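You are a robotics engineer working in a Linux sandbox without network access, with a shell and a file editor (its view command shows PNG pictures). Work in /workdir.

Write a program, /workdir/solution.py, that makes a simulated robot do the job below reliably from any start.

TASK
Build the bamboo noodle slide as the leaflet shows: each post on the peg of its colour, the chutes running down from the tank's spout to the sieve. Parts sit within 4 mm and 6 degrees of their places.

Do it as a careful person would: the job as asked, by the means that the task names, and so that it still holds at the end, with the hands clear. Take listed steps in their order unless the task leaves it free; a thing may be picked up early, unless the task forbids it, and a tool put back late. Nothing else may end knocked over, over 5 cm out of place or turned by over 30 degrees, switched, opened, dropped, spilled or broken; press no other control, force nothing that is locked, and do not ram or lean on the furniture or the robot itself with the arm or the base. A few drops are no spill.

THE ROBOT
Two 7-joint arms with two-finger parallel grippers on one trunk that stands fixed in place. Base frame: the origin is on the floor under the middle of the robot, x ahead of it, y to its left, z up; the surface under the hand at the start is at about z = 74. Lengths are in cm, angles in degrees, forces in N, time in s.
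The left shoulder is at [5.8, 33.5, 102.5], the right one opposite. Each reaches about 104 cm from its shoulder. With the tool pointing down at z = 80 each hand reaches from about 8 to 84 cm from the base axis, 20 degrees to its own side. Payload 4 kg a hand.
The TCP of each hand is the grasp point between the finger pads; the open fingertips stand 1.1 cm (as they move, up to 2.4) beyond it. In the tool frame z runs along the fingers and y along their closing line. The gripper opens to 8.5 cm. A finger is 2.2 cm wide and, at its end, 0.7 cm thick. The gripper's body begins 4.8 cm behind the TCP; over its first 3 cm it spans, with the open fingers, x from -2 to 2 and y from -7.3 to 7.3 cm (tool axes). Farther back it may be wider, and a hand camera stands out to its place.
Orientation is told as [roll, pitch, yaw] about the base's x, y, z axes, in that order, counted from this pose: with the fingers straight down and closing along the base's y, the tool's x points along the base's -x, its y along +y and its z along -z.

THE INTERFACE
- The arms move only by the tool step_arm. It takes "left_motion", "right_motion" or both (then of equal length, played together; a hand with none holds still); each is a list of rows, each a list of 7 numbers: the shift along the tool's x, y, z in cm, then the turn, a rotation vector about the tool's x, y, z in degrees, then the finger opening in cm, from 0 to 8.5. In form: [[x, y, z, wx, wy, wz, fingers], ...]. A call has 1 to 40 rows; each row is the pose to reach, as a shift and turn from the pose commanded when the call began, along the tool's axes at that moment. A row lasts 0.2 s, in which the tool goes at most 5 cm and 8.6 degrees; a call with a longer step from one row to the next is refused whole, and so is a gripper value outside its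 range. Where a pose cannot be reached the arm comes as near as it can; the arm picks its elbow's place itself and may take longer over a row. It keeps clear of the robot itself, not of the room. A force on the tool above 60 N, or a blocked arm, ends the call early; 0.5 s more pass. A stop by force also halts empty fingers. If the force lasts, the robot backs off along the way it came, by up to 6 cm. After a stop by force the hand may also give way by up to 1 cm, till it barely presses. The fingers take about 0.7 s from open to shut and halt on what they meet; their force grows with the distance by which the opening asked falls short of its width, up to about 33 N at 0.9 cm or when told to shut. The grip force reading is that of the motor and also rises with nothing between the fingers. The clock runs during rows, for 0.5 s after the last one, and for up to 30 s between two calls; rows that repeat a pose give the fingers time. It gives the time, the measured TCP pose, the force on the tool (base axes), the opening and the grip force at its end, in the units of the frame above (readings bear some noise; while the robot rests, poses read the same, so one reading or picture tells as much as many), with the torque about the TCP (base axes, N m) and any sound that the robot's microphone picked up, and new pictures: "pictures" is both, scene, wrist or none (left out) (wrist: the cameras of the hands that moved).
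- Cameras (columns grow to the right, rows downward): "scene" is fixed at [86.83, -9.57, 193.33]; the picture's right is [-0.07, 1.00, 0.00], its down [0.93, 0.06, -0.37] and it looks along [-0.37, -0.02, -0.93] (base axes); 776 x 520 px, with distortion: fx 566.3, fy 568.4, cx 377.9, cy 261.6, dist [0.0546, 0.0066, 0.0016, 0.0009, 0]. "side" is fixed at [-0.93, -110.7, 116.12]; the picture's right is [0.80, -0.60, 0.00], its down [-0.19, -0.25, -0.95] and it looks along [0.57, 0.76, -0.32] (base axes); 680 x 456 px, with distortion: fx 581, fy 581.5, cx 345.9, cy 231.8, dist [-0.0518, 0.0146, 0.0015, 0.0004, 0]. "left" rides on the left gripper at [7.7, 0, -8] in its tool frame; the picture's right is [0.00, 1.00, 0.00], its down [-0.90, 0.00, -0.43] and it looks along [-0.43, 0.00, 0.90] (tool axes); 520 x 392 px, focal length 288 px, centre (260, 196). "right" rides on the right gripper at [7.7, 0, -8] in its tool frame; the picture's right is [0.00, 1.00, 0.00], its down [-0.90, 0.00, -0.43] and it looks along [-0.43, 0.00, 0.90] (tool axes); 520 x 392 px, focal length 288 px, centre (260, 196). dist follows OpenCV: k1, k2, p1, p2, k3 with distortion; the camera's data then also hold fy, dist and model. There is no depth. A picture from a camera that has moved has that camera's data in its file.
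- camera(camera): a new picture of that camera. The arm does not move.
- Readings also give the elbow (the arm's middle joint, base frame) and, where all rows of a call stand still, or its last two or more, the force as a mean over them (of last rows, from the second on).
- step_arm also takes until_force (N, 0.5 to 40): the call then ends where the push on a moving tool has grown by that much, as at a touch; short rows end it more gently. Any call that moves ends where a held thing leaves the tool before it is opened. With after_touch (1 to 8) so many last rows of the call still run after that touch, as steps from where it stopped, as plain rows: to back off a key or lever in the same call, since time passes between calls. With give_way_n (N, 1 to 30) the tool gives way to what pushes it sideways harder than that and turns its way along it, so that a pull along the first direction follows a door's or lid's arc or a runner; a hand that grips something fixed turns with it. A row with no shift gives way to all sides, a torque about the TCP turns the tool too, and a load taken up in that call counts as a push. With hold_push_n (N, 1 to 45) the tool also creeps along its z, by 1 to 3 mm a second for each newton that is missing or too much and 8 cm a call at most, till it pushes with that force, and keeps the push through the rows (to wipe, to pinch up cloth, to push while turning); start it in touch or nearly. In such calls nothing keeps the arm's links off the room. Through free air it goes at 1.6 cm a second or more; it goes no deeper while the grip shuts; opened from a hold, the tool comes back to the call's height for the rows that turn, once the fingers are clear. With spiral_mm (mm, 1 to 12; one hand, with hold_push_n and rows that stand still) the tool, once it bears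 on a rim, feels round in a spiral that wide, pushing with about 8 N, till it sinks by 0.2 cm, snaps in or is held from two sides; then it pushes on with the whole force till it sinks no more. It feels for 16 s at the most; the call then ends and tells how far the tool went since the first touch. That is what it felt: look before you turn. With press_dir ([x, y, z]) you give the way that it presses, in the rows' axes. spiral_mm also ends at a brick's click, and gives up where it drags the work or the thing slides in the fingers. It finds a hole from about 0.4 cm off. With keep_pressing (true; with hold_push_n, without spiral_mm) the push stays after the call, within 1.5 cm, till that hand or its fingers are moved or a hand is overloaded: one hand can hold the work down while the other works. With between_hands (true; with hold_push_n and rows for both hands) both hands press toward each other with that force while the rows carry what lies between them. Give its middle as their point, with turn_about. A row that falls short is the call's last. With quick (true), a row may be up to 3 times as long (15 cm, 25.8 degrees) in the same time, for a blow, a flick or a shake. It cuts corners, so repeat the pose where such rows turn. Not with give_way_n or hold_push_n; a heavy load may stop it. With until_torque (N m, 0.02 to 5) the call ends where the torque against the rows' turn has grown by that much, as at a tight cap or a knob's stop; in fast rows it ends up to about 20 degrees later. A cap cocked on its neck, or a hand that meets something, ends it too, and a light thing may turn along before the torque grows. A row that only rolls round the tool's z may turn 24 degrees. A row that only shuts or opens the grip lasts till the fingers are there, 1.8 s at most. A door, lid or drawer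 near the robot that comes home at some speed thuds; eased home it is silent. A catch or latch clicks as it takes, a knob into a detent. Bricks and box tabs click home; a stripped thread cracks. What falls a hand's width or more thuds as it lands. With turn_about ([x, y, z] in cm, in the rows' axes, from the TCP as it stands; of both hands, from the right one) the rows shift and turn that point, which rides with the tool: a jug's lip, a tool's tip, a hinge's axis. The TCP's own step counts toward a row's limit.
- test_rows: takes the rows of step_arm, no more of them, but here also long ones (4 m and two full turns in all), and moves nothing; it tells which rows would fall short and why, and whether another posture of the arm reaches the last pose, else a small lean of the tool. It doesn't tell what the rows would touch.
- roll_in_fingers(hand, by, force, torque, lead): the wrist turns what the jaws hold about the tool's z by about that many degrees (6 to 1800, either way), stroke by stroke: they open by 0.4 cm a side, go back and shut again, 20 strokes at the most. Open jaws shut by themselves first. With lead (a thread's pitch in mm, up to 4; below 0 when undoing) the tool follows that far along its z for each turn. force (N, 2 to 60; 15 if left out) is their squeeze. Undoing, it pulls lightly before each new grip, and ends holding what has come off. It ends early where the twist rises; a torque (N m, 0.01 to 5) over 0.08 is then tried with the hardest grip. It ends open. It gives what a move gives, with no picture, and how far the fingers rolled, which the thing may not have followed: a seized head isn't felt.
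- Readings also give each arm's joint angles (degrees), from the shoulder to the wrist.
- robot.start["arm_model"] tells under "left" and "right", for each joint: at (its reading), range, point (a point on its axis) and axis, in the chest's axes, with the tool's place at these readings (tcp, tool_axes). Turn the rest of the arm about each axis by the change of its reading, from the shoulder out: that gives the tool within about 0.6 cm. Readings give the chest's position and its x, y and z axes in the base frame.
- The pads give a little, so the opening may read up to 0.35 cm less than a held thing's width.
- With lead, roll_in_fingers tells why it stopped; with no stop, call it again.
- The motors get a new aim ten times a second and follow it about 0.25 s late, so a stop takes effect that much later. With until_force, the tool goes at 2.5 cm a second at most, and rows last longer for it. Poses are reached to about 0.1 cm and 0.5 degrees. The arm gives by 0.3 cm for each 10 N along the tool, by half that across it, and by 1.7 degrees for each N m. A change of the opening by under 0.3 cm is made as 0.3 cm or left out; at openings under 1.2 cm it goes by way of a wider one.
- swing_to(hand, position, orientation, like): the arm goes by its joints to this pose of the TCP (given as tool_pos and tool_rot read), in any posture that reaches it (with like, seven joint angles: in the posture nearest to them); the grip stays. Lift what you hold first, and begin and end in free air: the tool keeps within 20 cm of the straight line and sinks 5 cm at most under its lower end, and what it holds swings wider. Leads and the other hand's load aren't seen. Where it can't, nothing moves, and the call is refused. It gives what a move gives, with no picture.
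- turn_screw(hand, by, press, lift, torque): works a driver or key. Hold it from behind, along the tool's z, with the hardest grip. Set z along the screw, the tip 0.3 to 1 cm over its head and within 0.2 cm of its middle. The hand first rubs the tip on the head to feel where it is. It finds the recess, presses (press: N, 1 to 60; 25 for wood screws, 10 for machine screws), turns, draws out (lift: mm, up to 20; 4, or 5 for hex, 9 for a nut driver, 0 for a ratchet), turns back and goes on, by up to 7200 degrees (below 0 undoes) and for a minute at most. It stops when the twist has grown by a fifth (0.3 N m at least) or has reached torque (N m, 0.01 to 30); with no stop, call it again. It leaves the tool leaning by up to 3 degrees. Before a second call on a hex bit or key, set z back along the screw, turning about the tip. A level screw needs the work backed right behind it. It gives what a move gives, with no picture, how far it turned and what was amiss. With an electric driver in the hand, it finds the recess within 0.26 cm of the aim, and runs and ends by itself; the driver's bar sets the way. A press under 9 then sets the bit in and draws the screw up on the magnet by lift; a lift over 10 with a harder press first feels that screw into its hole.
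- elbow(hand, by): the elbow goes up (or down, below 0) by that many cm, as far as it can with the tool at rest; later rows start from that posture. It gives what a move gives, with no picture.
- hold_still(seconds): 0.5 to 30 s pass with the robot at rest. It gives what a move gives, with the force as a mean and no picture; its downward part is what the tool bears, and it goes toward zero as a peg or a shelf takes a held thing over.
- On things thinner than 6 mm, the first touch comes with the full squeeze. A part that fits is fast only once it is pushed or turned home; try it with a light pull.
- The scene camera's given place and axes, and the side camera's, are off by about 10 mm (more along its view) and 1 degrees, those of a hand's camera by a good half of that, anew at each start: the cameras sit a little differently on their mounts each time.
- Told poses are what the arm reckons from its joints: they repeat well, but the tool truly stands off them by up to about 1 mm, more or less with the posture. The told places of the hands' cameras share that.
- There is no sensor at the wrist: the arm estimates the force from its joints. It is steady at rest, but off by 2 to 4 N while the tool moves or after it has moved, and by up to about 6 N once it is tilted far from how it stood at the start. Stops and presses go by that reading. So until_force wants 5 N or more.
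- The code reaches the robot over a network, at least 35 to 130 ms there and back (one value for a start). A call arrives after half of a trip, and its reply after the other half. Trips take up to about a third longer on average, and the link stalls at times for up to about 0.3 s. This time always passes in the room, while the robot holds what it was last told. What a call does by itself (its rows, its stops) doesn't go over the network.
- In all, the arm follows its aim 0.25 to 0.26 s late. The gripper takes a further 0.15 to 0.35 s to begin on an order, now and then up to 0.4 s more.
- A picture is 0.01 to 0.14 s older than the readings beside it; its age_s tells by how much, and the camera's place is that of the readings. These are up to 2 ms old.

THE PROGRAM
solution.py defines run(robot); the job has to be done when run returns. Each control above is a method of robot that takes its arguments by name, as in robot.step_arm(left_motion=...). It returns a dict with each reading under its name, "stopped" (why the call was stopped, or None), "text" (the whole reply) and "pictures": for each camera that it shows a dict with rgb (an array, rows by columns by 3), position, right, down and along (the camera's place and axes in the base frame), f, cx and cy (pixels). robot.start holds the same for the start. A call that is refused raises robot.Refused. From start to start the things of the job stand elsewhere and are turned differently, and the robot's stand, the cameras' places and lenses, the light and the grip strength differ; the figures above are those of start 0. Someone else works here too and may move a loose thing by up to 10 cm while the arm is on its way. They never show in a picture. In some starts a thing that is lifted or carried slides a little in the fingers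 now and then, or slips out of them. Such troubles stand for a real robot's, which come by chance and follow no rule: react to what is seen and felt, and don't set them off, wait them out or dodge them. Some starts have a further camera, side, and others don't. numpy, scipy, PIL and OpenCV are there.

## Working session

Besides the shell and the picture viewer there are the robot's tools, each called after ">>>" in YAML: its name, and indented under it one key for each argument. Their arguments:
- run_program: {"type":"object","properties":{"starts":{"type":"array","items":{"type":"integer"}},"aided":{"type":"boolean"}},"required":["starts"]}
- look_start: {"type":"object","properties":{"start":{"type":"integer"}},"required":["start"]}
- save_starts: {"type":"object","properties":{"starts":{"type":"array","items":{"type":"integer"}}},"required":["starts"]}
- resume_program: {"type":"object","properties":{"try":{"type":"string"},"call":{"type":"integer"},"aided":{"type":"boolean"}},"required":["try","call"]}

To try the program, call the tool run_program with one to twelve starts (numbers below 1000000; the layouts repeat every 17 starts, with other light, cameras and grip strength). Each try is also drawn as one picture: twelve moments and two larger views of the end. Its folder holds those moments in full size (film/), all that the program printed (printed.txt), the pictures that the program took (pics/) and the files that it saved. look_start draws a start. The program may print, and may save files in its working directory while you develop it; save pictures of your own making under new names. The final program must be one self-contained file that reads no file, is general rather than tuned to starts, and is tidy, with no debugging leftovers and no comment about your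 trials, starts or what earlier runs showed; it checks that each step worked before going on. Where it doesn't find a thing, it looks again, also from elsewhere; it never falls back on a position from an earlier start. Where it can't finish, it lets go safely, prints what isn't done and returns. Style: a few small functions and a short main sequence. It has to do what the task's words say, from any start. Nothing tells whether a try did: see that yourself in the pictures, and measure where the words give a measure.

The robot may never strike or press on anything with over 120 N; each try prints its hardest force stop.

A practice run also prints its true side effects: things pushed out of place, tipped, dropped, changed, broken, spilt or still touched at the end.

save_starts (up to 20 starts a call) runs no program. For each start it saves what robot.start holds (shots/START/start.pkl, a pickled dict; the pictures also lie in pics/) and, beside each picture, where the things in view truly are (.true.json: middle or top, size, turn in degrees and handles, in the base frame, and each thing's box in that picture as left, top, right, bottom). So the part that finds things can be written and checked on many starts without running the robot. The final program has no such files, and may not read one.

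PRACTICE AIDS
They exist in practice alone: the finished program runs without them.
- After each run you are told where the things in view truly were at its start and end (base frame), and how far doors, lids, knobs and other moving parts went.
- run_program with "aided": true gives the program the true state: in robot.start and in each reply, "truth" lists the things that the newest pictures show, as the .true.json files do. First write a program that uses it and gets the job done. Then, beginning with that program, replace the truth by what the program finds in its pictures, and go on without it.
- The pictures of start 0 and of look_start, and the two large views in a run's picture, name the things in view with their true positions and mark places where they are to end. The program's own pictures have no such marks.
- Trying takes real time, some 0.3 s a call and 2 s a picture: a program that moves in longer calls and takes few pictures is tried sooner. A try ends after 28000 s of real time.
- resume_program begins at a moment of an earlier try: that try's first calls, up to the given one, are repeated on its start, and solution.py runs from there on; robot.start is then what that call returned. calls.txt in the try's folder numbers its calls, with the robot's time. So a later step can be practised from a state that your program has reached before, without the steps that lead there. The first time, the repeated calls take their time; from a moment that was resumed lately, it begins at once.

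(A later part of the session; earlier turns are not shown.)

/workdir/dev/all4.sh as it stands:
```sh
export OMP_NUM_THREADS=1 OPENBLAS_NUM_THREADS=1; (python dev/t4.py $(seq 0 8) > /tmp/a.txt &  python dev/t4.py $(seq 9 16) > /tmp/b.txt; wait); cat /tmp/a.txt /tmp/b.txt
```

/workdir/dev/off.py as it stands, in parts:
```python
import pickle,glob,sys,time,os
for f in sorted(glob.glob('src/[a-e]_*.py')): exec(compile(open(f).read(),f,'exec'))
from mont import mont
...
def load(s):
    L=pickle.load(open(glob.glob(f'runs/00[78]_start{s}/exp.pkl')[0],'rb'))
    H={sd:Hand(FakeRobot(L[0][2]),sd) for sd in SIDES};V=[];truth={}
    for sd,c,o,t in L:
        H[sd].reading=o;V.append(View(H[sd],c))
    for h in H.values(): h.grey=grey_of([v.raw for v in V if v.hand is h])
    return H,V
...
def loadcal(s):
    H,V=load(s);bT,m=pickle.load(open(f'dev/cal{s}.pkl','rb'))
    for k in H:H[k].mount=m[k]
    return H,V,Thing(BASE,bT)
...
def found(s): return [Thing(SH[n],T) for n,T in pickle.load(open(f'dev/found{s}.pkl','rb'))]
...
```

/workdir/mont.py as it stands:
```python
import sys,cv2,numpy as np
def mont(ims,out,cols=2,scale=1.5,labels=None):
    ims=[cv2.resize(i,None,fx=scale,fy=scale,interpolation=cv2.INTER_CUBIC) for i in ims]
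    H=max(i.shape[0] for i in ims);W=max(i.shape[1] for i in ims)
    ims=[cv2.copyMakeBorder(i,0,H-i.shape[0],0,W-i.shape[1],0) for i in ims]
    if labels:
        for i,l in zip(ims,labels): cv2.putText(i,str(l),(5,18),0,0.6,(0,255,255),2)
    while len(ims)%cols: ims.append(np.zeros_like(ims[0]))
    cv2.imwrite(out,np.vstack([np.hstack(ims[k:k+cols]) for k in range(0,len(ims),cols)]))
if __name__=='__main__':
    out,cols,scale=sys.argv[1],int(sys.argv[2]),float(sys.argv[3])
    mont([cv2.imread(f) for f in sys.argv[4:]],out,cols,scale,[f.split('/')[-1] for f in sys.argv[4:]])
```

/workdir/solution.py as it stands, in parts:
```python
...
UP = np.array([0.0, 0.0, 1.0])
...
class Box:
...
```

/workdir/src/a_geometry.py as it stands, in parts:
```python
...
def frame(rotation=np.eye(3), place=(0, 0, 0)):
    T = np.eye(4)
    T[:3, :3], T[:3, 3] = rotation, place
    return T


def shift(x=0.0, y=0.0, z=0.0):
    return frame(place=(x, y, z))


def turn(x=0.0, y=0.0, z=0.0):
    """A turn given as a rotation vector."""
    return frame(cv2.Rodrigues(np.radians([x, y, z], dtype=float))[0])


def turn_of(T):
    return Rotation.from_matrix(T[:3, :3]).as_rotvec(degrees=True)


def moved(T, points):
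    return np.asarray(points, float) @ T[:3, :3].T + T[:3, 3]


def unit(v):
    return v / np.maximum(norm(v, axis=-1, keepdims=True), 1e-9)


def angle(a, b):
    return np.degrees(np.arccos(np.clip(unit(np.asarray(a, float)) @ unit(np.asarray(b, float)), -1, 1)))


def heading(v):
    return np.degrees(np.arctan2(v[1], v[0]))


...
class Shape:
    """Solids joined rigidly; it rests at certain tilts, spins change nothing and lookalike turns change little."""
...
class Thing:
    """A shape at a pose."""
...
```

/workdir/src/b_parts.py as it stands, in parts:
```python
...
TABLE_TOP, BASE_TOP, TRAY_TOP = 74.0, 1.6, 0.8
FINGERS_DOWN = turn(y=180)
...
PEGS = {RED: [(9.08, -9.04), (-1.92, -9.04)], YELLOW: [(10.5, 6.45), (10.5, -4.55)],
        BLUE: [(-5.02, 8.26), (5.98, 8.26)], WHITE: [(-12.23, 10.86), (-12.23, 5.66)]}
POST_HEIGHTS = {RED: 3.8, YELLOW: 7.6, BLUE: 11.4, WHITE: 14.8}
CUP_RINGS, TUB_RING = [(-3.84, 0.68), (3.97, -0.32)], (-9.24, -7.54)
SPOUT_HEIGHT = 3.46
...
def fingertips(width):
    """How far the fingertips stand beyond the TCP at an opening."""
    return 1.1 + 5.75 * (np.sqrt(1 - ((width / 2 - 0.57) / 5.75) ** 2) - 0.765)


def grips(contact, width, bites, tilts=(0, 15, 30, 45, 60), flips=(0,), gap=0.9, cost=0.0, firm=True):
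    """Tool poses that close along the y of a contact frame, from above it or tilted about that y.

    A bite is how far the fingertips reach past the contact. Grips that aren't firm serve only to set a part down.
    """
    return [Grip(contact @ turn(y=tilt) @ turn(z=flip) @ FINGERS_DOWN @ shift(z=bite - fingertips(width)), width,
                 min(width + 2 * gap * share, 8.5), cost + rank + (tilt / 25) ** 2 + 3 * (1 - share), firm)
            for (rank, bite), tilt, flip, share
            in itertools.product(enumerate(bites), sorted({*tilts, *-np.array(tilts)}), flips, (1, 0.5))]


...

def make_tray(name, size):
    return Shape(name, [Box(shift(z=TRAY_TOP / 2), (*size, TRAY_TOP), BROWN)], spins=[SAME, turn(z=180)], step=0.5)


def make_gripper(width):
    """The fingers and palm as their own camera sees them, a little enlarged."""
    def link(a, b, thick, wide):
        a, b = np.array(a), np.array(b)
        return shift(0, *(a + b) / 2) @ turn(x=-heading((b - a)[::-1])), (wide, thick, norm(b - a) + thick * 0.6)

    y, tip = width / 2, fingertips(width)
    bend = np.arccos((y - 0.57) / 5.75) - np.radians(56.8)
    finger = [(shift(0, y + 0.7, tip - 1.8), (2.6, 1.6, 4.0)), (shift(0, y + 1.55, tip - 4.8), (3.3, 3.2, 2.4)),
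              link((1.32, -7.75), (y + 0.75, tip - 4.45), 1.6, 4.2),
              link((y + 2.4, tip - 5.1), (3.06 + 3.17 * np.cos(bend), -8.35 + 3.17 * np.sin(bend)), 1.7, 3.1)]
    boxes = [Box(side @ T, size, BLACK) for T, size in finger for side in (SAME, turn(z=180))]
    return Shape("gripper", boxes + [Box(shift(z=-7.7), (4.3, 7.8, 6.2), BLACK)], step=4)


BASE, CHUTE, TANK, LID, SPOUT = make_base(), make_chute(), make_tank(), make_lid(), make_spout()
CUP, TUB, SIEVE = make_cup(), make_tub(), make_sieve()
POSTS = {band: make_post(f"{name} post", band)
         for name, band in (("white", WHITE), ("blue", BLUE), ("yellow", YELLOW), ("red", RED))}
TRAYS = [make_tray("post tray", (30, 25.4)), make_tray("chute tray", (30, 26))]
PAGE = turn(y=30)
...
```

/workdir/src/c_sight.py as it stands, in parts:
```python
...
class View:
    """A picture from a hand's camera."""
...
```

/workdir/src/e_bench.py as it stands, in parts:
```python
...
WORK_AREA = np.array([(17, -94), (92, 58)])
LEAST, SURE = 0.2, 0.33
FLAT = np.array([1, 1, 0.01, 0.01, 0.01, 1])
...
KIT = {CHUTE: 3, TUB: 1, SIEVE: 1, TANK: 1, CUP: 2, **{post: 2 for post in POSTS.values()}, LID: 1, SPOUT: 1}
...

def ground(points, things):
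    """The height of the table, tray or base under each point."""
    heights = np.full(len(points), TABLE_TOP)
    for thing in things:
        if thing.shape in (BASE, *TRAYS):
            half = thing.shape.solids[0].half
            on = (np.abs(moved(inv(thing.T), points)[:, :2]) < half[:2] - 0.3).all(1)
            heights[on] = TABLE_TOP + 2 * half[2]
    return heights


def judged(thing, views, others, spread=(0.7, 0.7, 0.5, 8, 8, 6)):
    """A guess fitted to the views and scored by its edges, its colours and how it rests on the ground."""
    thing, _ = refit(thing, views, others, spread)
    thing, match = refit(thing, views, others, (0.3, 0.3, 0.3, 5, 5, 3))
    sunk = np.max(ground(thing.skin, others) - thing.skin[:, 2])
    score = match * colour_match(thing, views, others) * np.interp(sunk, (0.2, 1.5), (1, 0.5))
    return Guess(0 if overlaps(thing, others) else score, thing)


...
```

View /workdir/v/a.png

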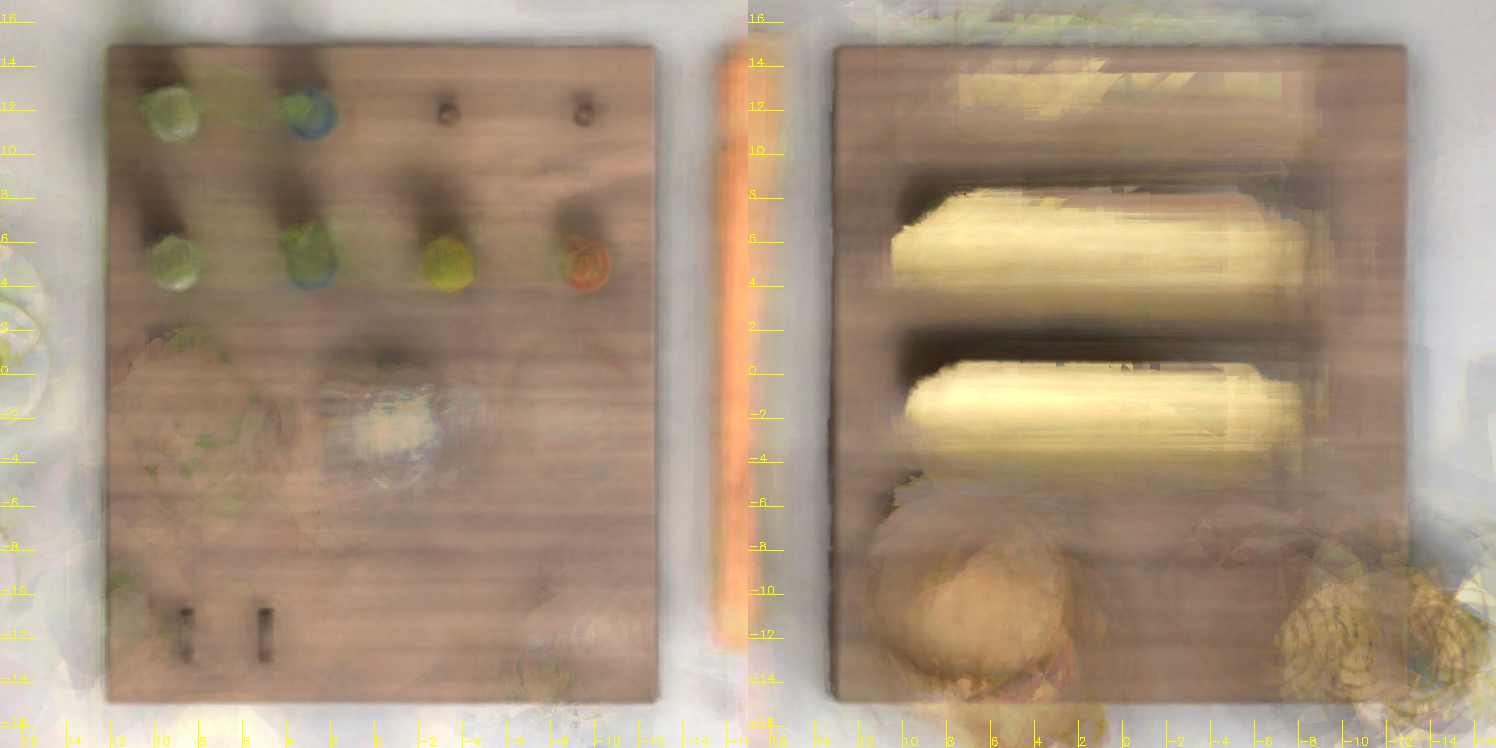

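```bash
cd /workdir && cat > src/d_arm.py <<'E'


# ---------------------------------------------------------------- arms

SIDES = {"left": 1, "right": -1}
UPPER_ARM, FOREARM, WRIST_TO_TCP = 42.08, 31.44, 30.95
JOINT_LIMITS = np.array([175, 126, 175, 145, 175, 117, 175])
JOINT_SIGNS = {"left": np.array([-1, 1, 1, 1, 1, 1, 1]), "right": np.array([1, 1, -1, 1, -1, 1, -1])}
WIDE_OPEN = 8.5


class Trouble(Exception):
    """A step did not go as it should."""


def shoulder(side):
    return np.array([6, 33.5 * SIDES[side], 102.5])


def posture(side, poses):
    """For tool poses: the joint angles with the elbow up, the reach to spare, and the elbow's and wrist's places."""
    wrist = poses[:, :3, 3] - WRIST_TO_TCP * poses[:, :3, 2] - shoulder(side)
    span, n = norm(wrist, axis=1, keepdims=True), unit(wrist)
    along = np.minimum((UPPER_ARM ** 2 - FOREARM ** 2 + span ** 2) / (2 * span), UPPER_ARM - 0.01)
    elbow = along * n + np.sqrt(UPPER_ARM ** 2 - along ** 2) * unit(UP - n * n[:, 2:])
    u, f, hinge = unit(elbow), unit(wrist - elbow), unit(np.cross(UP, n))
    N = np.stack([np.cross(hinge, f), hinge, f], 1) @ poses[:, :3, :3]
    joints = [np.arctan2(n[:, 1], n[:, 0]), np.arcsin((np.cross(UP, u) * hinge).sum(1)), 0 * n[:, 0],
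              np.arccos((u * f).sum(1).clip(-1, 1)), np.arctan2(N[:, 1, 2], N[:, 0, 2]),
              np.arccos(N[:, 2, 2].clip(-1, 1)), np.arctan2(-N[:, 2, 1], N[:, 2, 0])]
    return (np.degrees(joints).T * JOINT_SIGNS[side], UPPER_ARM + FOREARM - span[:, 0],
            elbow + shoulder(side), wrist + shoulder(side))


def slack(side, poses):
    """How far tool poses keep from the arm's limits and from a straight wrist, roughly in degrees."""
    joints, spare, _, _ = posture(side, np.reshape(poses, (-1, 4, 4)))
    to_limits = ((JOINT_LIMITS - np.abs(joints)) * (1, 1, 1, 1, 0.4, 1, 0.5)).min(1)
    return np.min([to_limits, 6 * spare, 2 * (joints[:, 5] - 12)], axis=0).reshape(np.shape(poses)[:-2])


def course_of(side, T, roll=None):
    """A tool pose as place, lean and yaw; the yaw is counted on past a full turn as the last joint's roll is."""
    lean = unit(np.cross(-UP, T[:3, 2])) * angle(-UP, T[:3, 2])
    yaw = heading(-(turn(*-lean) @ T)[:3, 0])
    joints, _, _, wrist = posture(side, T[None])
    rough = heading(wrist[0] - shoulder(side)) + 180 - SIDES[side] * (joints[0, 6] if roll is None else roll)
    return np.r_[T[:3, 3], lean[:2], yaw + 360 * np.round((rough - yaw) / 360)]


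def poses_of(courses):
    flat = np.reshape(courses, (-1, 6))
    turns = (Rotation.from_rotvec(flat[:, 3:] * (1, 1, 0), degrees=True)
             * Rotation.from_rotvec(flat[:, 3:] * (0, 0, 1), degrees=True))
    poses = np.tile(SAME, (len(flat), 1, 1))
    poses[:, :3, :3], poses[:, :3, 3] = turns.as_matrix(), flat[:, :3]
    return (poses @ FINGERS_DOWN).reshape(*np.shape(courses)[:-1], 4, 4)


def paced(courses, pace):
    """The poses of rows that follow courses at so many cm a row at the most, easing in and out."""
    gaps = np.diff(courses, axis=0)
    rows = np.r_[0, np.cumsum(np.maximum(norm(gaps[:, :3], axis=1) / pace, norm(gaps[:, 3:], axis=1) / 8) + 1e-6)]
    count = int(np.ceil(rows[-1])) + 2 if rows[-1] > 0.5 else 1
    speed = np.minimum(np.minimum(np.arange(count), np.arange(count)[::-1]) + 1, 3)
    at = rows[-1] * np.cumsum(speed) / speed.sum()
    return poses_of(np.transpose([np.interp(at, rows, column) for column in np.transpose(courses)]))


class Hand:
    """One arm: its last reading, its camera's true mounting and what it holds (in the tool's frame)."""

    def __init__(self, robot, side):
        self.robot, self.side, self.reading, self.opening = robot, side, robot.start, WIDE_OPEN
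        self.mount, self.grey, self.load, self.grip = SAME, np.ones(3), None, None

    def read(self, name):
        return self.reading[f"{self.side}_{name}"]

    @property
    def pose(self):
        turned = Rotation.from_euler("xyz", self.read("tool_rot"), degrees=True).as_matrix()
        return frame(turned, self.read("tool_pos")) @ FINGERS_DOWN

    @property
    def course(self):
        return course_of(self.side, self.pose, self.read("joint angles")[6])

    @property
    def carried(self):
        return Thing(self.load.shape, self.pose @ self.load.T)

    def play(self, poses, openings=None, **options):
        """Runs through the poses; tells why the arm stopped early, if it did."""
        openings = np.full(len(poses), self.opening) if openings is None else openings
        for first in range(0, len(poses), 40):
            steps = inv(self.pose) @ poses[first:first + 40]
            rows = [[*step[:3, 3].tolist(), *turn_of(step).tolist(), float(opening)]
                    for step, opening in zip(steps, openings[first:])]
            self.reading = self.robot.step_arm(**{f"{self.side}_motion": rows}, **options)
            self.opening = rows[-1][-1]
            if self.reading["stopped"]:
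                return self.reading["stopped"]
        return None

    def go(self, T, pace=2.0, **options):
        """Goes straight to a pose nearby."""
        start, end = self.course, course_of(self.side, T)
        end[5] += 360 * np.round((start[5] - end[5]) / 360)
        return self.play(paced([start, end], pace), **options)

    def set_fingers(self, opening):
        self.play([self.pose], [opening])

    def raise_elbow(self):
        """Brings the elbow back up if it has swung aside."""
        if norm(posture(self.side, self.pose[None])[2][0] - self.read("elbow")) > 11:
            self.reading = self.robot.elbow(hand=self.side, by=30)

    def look(self):
        return View(self, self.robot.camera(camera=self.side)["pictures"][self.side])
E
python - <<'E'
p='/workdir/src/b_parts.py';s=open(p).read()
a=s.index("def make_tray");b=s.index("def make_gripper")
s=s[:a]+'''def make_tray(name, size, studs=()):
    solids = [Box(shift(z=TRAY_TOP / 2), (*size, TRAY_TOP), BROWN)]
    solids += [Box(shift(x, y, TRAY_TOP + h / 2), (long, wide, h), BROWN) for x, y, long, wide, h in studs]
    return Shape(name, solids, step=0.5)


'''+s[b:]
s=s.replace('''TRAYS = [make_tray("post tray", (30, 25.4)), make_tray("chute tray", (30, 26))]''','''STUDS = [(x, y, 0.8, 0.8, 1.1) for x in (5, 11.8) for y in (-9.3, -3.1, 3.1, 9.3)]
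TRAYS = [make_tray("post tray", (30, 25), STUDS + [(-11.9, y, 2.5, 0.5, 0.8) for y in (5.3, 8.9)]),
         make_tray("chute tray", (30, 26))]''')
s+='''
# A step puts a shape at a pose on the base. It goes in along a way for a depth and is pressed home with a force;
# its anchors are the points of earlier steps' parts that carry it.
Step = namedtuple("Step", "shape T depth force anchors way", defaults=((), (0, 0, -1)))


def leaflet_steps():
    """The steps in the leaflet's order."""
    def add(*fields):
        steps.append(Step(*fields))
        return len(steps) - 1

    def stand(band):
        return [(add(POSTS[band], shift(*peg, BASE_TOP), 1.8, 14), (0, 0, POST_HEIGHTS[band] + 1)) for peg in PEGS[band]]

    def bridge(shape, band, tops, yaw):
        T = shift(*np.mean(PEGS[band], axis=0), BASE_TOP + POST_HEIGHTS[band]) @ turn(z=yaw)
        return add(shape, T, 1.2, 14, tops)

    steps = []
    tub = add(TUB, shift(*TUB_RING, BASE_TOP), 0.3, 6)
    for ring in CUP_RINGS:
        add(CUP, shift(*ring, BASE_TOP), 0.3, 6)
    add(SIEVE, steps[tub].T @ shift(z=1.72), 2.4, 6, [(tub, (0, 0, 4.1))])
    red, yellow = stand(RED), stand(YELLOW)
    bridge(CHUTE, RED, red, 180)
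    bridge(CHUTE, YELLOW, yellow, -90)
    blue, white = stand(BLUE), stand(WHITE)
    bridge(CHUTE, BLUE, blue, 0)
    tank = bridge(TANK, WHITE, white, 0)
    add(LID, steps[tank].T @ shift(z=7.4), 0.6, 10, [(tank, (0, 0, 8))])
    add(SPOUT, steps[tank].T @ shift(5.7, 0, SPOUT_HEIGHT) @ turn(y=90), 1.4, 10,
        [(tank, (x, 0, SPOUT_HEIGHT)) for x in (3, 4.5)], (-1, 0, 0))
    return steps


STEPS = leaflet_steps()
'''
s=s.replace("def grips(contact, width, bites, tilts=(0, 15, 30, 45, 60), flips=(0,), gap=0.9, cost=0.0, firm=True):","def grips(contact, width, bites, tilts=(0, 15, 30, 45, 60), flips=(0,), gap=0.9, cost=0.0, firm=True):")
open(p,'w').write(s)
E
cat > src/f_plan.py <<'E'


# ---------------------------------------------------------------- keeping clear

BACK, LIFT = 4.5, 4.0
Plan = namedtuple("Plan", "cost hand thing grip pick place")
NO_PLAN = Plan(np.inf, *[None] * 5)


@lru_cache(256)
def gripper_boxes(width, opening):
    """Boxes around a gripper whose fingers move between two openings: x from, x to, |y| from, |y| to, and front."""
    tip, inner, outer = fingertips(width), width / 2, opening / 2
    return np.array([(-1.1, 1.1, inner, outer + 0.75, tip), (-1.1, 1.1, inner, outer + 1.45, tip - 0.6),
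                     (-1.5, 1.5, inner, outer + 3.0, tip - 3.75), (-2, 2, inner, outer + 3.8, tip - 5.5),
                     (-2, 2, 0, 7.2, -6), (-2, 2, 0, 3.75, -4.8), (-3.75, 3.75, 0, 3.75, -10.5),
                     (6.5, 10.2, 0, 1.4, -8.6), (-5.7, -3, 0, 2, -8.6), (-5, 8.3, 0, 4.8, -14.2)])


def box_gap(boxes, points):
    """The least distance, up to 3 cm, from points in the tool's frame to boxes that reach back to the wrist."""
    x, y, z = points[:, 0], np.abs(points[:, 1]), points[:, 2]
    near = (y < 11) & (x > -9) & (x < 13) & (z < 5.5) & (z > -38)
    x, y, z = x[near, None], y[near, None], z[near, None]
    gaps = [np.maximum(boxes[:, 0] - x, x - boxes[:, 1]), np.maximum(boxes[:, 2] - y, y - boxes[:, 3]), z - boxes[:, 4]]
    return np.sqrt((np.maximum(gaps, 0) ** 2).sum(0).min(initial=9))


class Room:
    """The things that a hand and its load have to keep clear of."""

    def __init__(self, things):
        self.things = things
        points = np.vstack([thing.skin for thing in things])
        self.points = points[points[:, 2] > ground(points, things, 0.1) + 0.1]
        self.tree = cKDTree(self.points)

    def height(self, points):
        return np.min(points[:, 2] - ground(points, self.things, 0.3))

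    def gaps(self, side, T, boxes, load=None):
        """How far an arm with its tool at a pose, and its load, stay from the things and from the ground."""
        corners = np.vstack([np.c_[boxes[:, x], y * boxes[:, 3], boxes[:, 4]] for x in (0, 1) for y in (-1, 1)])
        _, _, (elbow,), (wrist,) = posture(side, T[None])
        arm = np.linspace(wrist, elbow, 8)
        aside = min(box_gap(boxes, moved(inv(T), self.points)), self.tree.query(arm, distance_upper_bound=12)[0].min() - 7)
        above = min(self.height(moved(T, corners)), self.height(arm) - 7)
        if load is not None:
            skin = moved(T @ load.T, load.shape.skin[::4])
            aside, above = min(aside, self.tree.query(skin, distance_upper_bound=3)[0].min()), min(above, self.height(skin))
        return aside, above

    def crowding(self, side, T, grip):
        """The cost of the gripper's nearness to things while it opens or shuts at a pose, or lifts from there."""
        aside, above = self.gaps(side, T, gripper_boxes(grip.width, grip.opening))
        if aside < 0.2 or above < 0.12:
            return np.inf
        if T[2, 2] > -0.99:
            lifted = [self.gaps(side, shift(z=z) @ T, gripper_boxes(grip.width, grip.width))[0] for z in (2.5, 6)]
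            aside = min(aside, *lifted)
        return 8 * max(0, 1 - aside / 1.3) ** 2 if aside >= 0.2 else np.inf

    def cheapest(self, side, poses, costs, grip, bound=np.inf):
        """Of poses with costs of their own, the one that costs least with its crowding, if under a bound."""
        best = None
        for index in np.argsort(costs):
            if costs[index] >= bound:
                break
            cost = costs[index] + self.crowding(side, poses[index], grip)
            if cost < bound:
                bound, best = cost, poses[index]
        return (np.inf if best is None else bound), best


def strain(side, poses):
    """The cost of working at poses, which the arm must also reach when drawn back and when lifted."""
    least = np.min([slack(side, p) for p in (poses, poses @ shift(z=-BACK), shift(z=LIFT + 2) @ poses)], axis=0)
    return np.where(least > 4, 8 * np.maximum(0, 1 - least / 28) ** 2, np.inf)


@lru_cache
def usable_grips(shape):
    """The grips in which only the fingers' pads touch the shape."""
    return [grip for grip in shape.grips
            if box_gap(gripper_boxes(grip.width + 0.5, grip.width)[2:], moved(inv(grip.T), shape.skin)) > 0.25]


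def plan_move(hands, thing, goal, room, whim, firm=True, bound=np.inf):
    """The cheapest way to take a thing to a goal in one grip; whims are random costs that vary a second try."""
    grips, best = [grip for grip in usable_grips(thing.shape) if grip.firm or not firm], NO_PLAN
    tools = thing.shape.spins[None] @ np.array([grip.T for grip in grips])[:, None]
    for hand in hands:
        picks, places = thing.T @ tools, goal @ tools
        pick_costs, place_costs = strain(hand.side, picks), strain(hand.side, places)
        own = np.array([grip.cost for grip in grips]) + whim(len(grips))
        floors = own + pick_costs.min(1) + place_costs.min(1)
        for k in np.argsort(floors):
            spare = min(bound, best.cost) - own[k]
            if floors[k] >= spare + own[k]:
                break
            first, pick = room.cheapest(hand.side, picks[k], pick_costs[k], grips[k], spare - place_costs[k].min())
            if pick is not None:
                second, place = room.cheapest(hand.side, places[k], place_costs[k], grips[k], spare - first)
                if place is not None:
                    best = Plan(own[k] + first + second, hand, thing, grips[k], pick, place)
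    return best


def free_spots(shape, room, area):
    """Upright poses for a shape on level ground with room around it, the roomiest and most central first."""
    rest, spots = shape.rests[0], []
    flat = cKDTree(room.points[:, :2])
    outline_of_foot = moved(rest, shape.skin[::9])
    for x, y in itertools.product(np.arange(area[0, 0] + 5, 75, 2.0), np.arange(area[0, 1] + 8, area[1, 1] - 8, 2.0)):
        for yaw in (0,) if shape.is_round and shape is not SPOUT else range(0, 360, 45):
            foot = moved(shift(x, y) @ turn(z=yaw), outline_of_foot)
            room_left = min(flat.query(foot[:, :2], distance_upper_bound=7)[0].min(), 6, foot[:, 0].min() - area[0, 0])
            if room_left > 2:
                heights = ground(np.vstack([foot + (a, b, 0) for a in (-1, 1) for b in (-1, 1)]), room.things, 0)
                if np.ptp(heights) == 0 and heights[0] < TABLE_TOP + BASE_TOP - 0.1:
                    spots.append((np.hypot(x - 45, y + 3) / 8 - room_left, shift(x, y, heights[0]) @ turn(z=yaw) @ rest))
    return [T for _, T in sorted(spots, key=lambda spot: spot[0])]


def within_reach(side, courses, wanted):
    """The courses, each moved toward or away from the shoulder as little as it takes to have the wanted slack."""
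    out = courses[:, :2] - shoulder(side)[:2]
    way = np.c_[unit(out) * np.sign(48 - norm(out, axis=1, keepdims=True)), np.zeros((len(out), 4))]
    tries = courses[:, None] + np.arange(0, 20, 0.5)[:, None] * way[:, None]
    good = slack(side, poses_of(tries)) >= wanted
    return tries[np.arange(len(tries)), good.argmax(1)] if good.any(1).all() else None


def route(hand, goal, room, opening):
    """Three legs to a pose: up, across at the lowest height that is clear, and down."""
    def clear(leg, boxes, least):
        return leg is not None and all((np.array(room.gaps(hand.side, T, boxes, hand.load)) >= least).all()
                                       for T in poses_of(leg))

    def line(a, b):
        count = int(max(norm((b - a)[:3]) / 1.5, norm((b - a)[3:]) / 6)) + 2
        return within_reach(hand.side, np.linspace(a, b, count), wanted)

    ends = hand.course, course_of(hand.side, goal)
    wanted = min(8, slack(hand.side, poses_of(ends)).min() - 0.01)
    width = round(min(hand.read("gripper_width"), WIDE_OPEN), 1)
    openings = (width, width, width) if hand.load else (width, max(width, opening), opening)
    boxes = [gripper_boxes(min(width, each), each) for each in openings]
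    least = [0.6 * np.minimum(room.gaps(hand.side, poses_of(end), box, hand.load), 1) - 0.01
             for end, box in zip(ends, boxes[::2])]
    for height in max(ends[0][2], ends[1][2]) + np.arange(0, 40, 1.5):
        first, last = (np.r_[end[:2], height, end[3:]] for end in ends)
        across_there = line(first, last)
        if clear(across_there, boxes[1], 2):
            legs = [line(ends[0], first), across_there, line(last, ends[1])]
            if clear(legs[0], boxes[0], least[0]) and clear(legs[2], boxes[2], least[1]):
                return legs
    raise Trouble("there is no clear way")
E
python - <<'E'
p='/workdir/src/e_bench.py';s=open(p).read()
s=s.replace('''def ground(points, things):
    """The height of the table, tray or base under each point."""''','''def ground(points, things, margin):
    """The height of the table, tray or base under each point, with these grown by a margin."""''').replace("< half[:2] - 0.3)","< half[:2] + margin)").replace("ground(thing.skin, others)","ground(thing.skin, others, -0.3)")
s=s.replace("LEAST, SURE = 0.2, 0.33","LEAST, SURE = 0.17, 0.3")
open(p,'w').write(s)
E
sed -i 's/src\/\[a-e\]_/src\/[a-g]_/' dev/off.py
cat > dev/t10.py <<'E'
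exec(open('dev/off.py').read())
for sh in KIT: print(sh.name,len(sh.grips),len(usable_grips(sh)),len(sh.skin),end=' | ')
print()
for s in map(int,sys.argv[1:]):
    H,V,base=loadcal(s);K=found(s);fixed=K[:4];loose=K[4:];built=[];out=[];t0=time.time()
    for st in STEPS:
        goal=base.T@st.T;best=NO_PLAN
        for th in [l for l in loose if l.shape is st.shape]:
            room=Room(fixed+built+[l for l in loose if l is not th])
            p=plan_move(H.values(),th,goal,room,np.zeros,bound=best.cost)
            if p.cost<best.cost:best=p
        if best.hand: 
            out.append(f'{st.shape.name[:3]}:{best.hand.side[0]}{best.cost:.0f}/{angle(best.pick[:3,2],-UP):.0f}');loose.remove(best.thing)
        else: out.append(f'{st.shape.name[:3]}:NONE');loose.remove([l for l in loose if l.shape is st.shape][0])
        built.append(Thing(st.shape,goal))
    print(s,round(time.time()-t0),*out,flush=True)
E
export OMP_NUM_THREADS=1 OPENBLAS_NUM_THREADS=1; sh dev/all4.sh > /tmp/c.txt; grep -v chu /tmp/c.txt; (python dev/t10.py $(seq 0 8) > /tmp/a.txt &  python dev/t10.py $(seq 9 16) > /tmp/b.txt; wait); cat /tmp/a.txt; tail -n +2 /tmp/b.txt
```

```text
chute 92 88 2687 | tub 20 20 2398 | sieve 12 12 1679 | tank 672 672 2400 | cup 48 48 1109 | white post 48 48 958 | blue post 48 48 787 | yellow post 48 48 616 | red post 48 48 426 | lid 72 72 621 | spout 40 40 230 | 
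0 5 tub:r0/5 cup:l0/0 cup:r0/12 sie:NONE red:l2/15 red:l3/1 yel:r0/0 yel:l0/15 chu:r3/0 chu:r0/2 blu:r0/0 blu:r0/15 whi:l0/15 whi:l0/0 chu:r3/16 tan:r1/19 lid:l2/13 spo:r0/0
1 5 tub:r0/5 cup:r0/0 cup:r0/15 sie:NONE red:r2/0 red:l3/1 yel:r0/1 yel:r0/0 chu:r3/0 chu:r0/1 blu:r0/0 blu:r0/15 whi:l0/15 whi:l0/15 chu:r0/2 tan:l1/20 lid:r1/2 spo:r0/2
2 4 tub:l0/5 cup:r0/1 cup:r0/0 sie:NONE red:l2/0 red:l3/1 yel:r0/0 yel:l0/0 chu:r3/1 chu:r0/2 blu:l0/0 blu:l0/15 whi:l0/0 whi:l0/0 chu:NONE tan:l0/0 lid:l3/13 spo:r7/14
3 3 tub:r0/5 cup:r0/1 cup:r0/1 sie:NONE red:r2/15 red:l3/0 yel:r0/0 yel:l1/30 chu:r3/0 chu:r0/1 blu:r0/0 blu:r0/15 whi:l0/15 whi:l0/15 chu:r0/2 tan:r1/20 lid:r1/3 spo:r0/0
4 3 tub:l0/4 cup:r0/15 cup:r2/30 sie:NONE red:l2/1 red:l3/15 yel:r0/0 yel:l0/0 chu:r3/1 chu:r3/1 blu:l0/0 blu:l0/15 whi:l0/0 whi:l0/0 chu:r0/1 tan:l0/0 lid:r2/14 spo:l0/0
5 3 tub:r0/5 cup:r0/0 cup:r0/0 sie:NONE red:r2/15 red:l2/1 yel:r0/0 yel:l1/30 chu:r0/1 chu:r3/1 blu:r0/0 blu:r0/15 whi:l0/15 whi:l0/15 chu:r0/2 tan:r1/20 lid:r1/21 spo:l3/1
6 3 tub:r0/5 cup:l0/0 cup:r0/0 sie:NONE red:l2/15 red:NONE yel:r0/0 yel:l1/15 chu:r4/1 chu:r0/2 blu:r0/0 blu:r0/15 whi:l0/15 whi:l0/0 chu:r0/1 tan:l1/12 lid:l2/15 spo:l1/2
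7 3 tub:l0/4 cup:r0/1 cup:r0/0 sie:NONE red:l2/15 red:l3/1 yel:r0/0 yel:l0/0 chu:r3/15 chu:r3/1 blu:l0/0 blu:l0/15 whi:l0/0 whi:l0/0 chu:r0/3 tan:l0/0 lid:r2/3 spo:l2/14
8 3 tub:r0/5 cup:r0/0 cup:l3/30 sie:NONE red:r2/15 red:l3/15 yel:r0/0 yel:r0/0 chu:r1/1 chu:r3/1 blu:r0/0 blu:r0/15 whi:l0/15 whi:l0/0 chu:r0/2 tan:r0/0 lid:r2/21 spo:r3/1
9 5 tub:r0/5 cup:r0/0 cup:l0/15 sie:NONE red:r4/14 red:l4/1 yel:r0/0 yel:r0/0 chu:r4/2 chu:r3/0 blu:r0/0 blu:r0/15 whi:l0/15 whi:l0/0 chu:r0/1 tan:r0/0 lid:r1/2 spo:l9/15
10 5 tub:r1/16 cup:l0/17 cup:r0/1 sie:NONE red:r2/1 red:r3/0 yel:r0/1 yel:r0/0 chu:r0/4 chu:r3/1 blu:l0/0 blu:r0/15 whi:l0/0 whi:l0/0 chu:r0/2 tan:l0/0 lid:l2/2 spo:r7/0
11 2 tub:r0/6 cup:r0/0 cup:r0/15 sie:NONE red:r2/15 red:l4/15 yel:r0/0 yel:r1/15 chu:r3/2 chu:r3/2 blu:r0/0 blu:r0/15 whi:l0/15 whi:l0/0 chu:r0/1 tan:l1/20 lid:r1/17 spo:l1/3
12 4 tub:r0/5 cup:l0/0 cup:r0/1 sie:NONE red:r3/1 red:r4/32 yel:r0/0 yel:l1/30 chu:r3/1 chu:r3/0 blu:l0/0 blu:l0/15 whi:l0/0 whi:l0/0 chu:r0/15 tan:l0/0 lid:r1/3 spo:r0/1
13 2 tub:r0/5 cup:l0/0 cup:l0/14 sie:NONE red:l2/1 red:l3/16 yel:r0/15 yel:l0/15 chu:r1/0 chu:r2/1 blu:l0/15 blu:r0/15 whi:l0/15 whi:l0/0 chu:r0/1 tan:l1/20 lid:l2/18 spo:l1/1
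14 4 tub:r0/5 cup:r0/0 cup:r0/0 sie:NONE red:r2/0 red:r3/0 yel:r0/0 yel:l1/30 chu:r0/11 chu:r3/1 blu:r0/0 blu:r0/15 whi:r0/15 whi:l0/15 chu:r0/2 tan:r1/20 lid:r4/29 spo:r0/0
15 2 tub:r0/5 cup:r0/0 cup:r1/15 sie:NONE red:r3/0 red:l3/15 yel:r0/0 yel:r0/0 chu:r0/1 chu:r0/2 blu:r0/0 blu:r0/15 whi:r0/15 whi:l0/15 chu:r0/1 tan:r0/0 lid:r2/14 spo:l3/13
16 4 tub:r0/5 cup:r0/0 cup:r0/0 sie:NONE red:l2/15 red:l3/0 yel:r0/0 yel:r0/0 chu:r3/3 chu:r2/0 blu:r0/0 blu:r0/15 whi:l0/15 whi:l0/15 chu:r0/1 tan:r0/7 lid:r2/16 spo:r6/16
```

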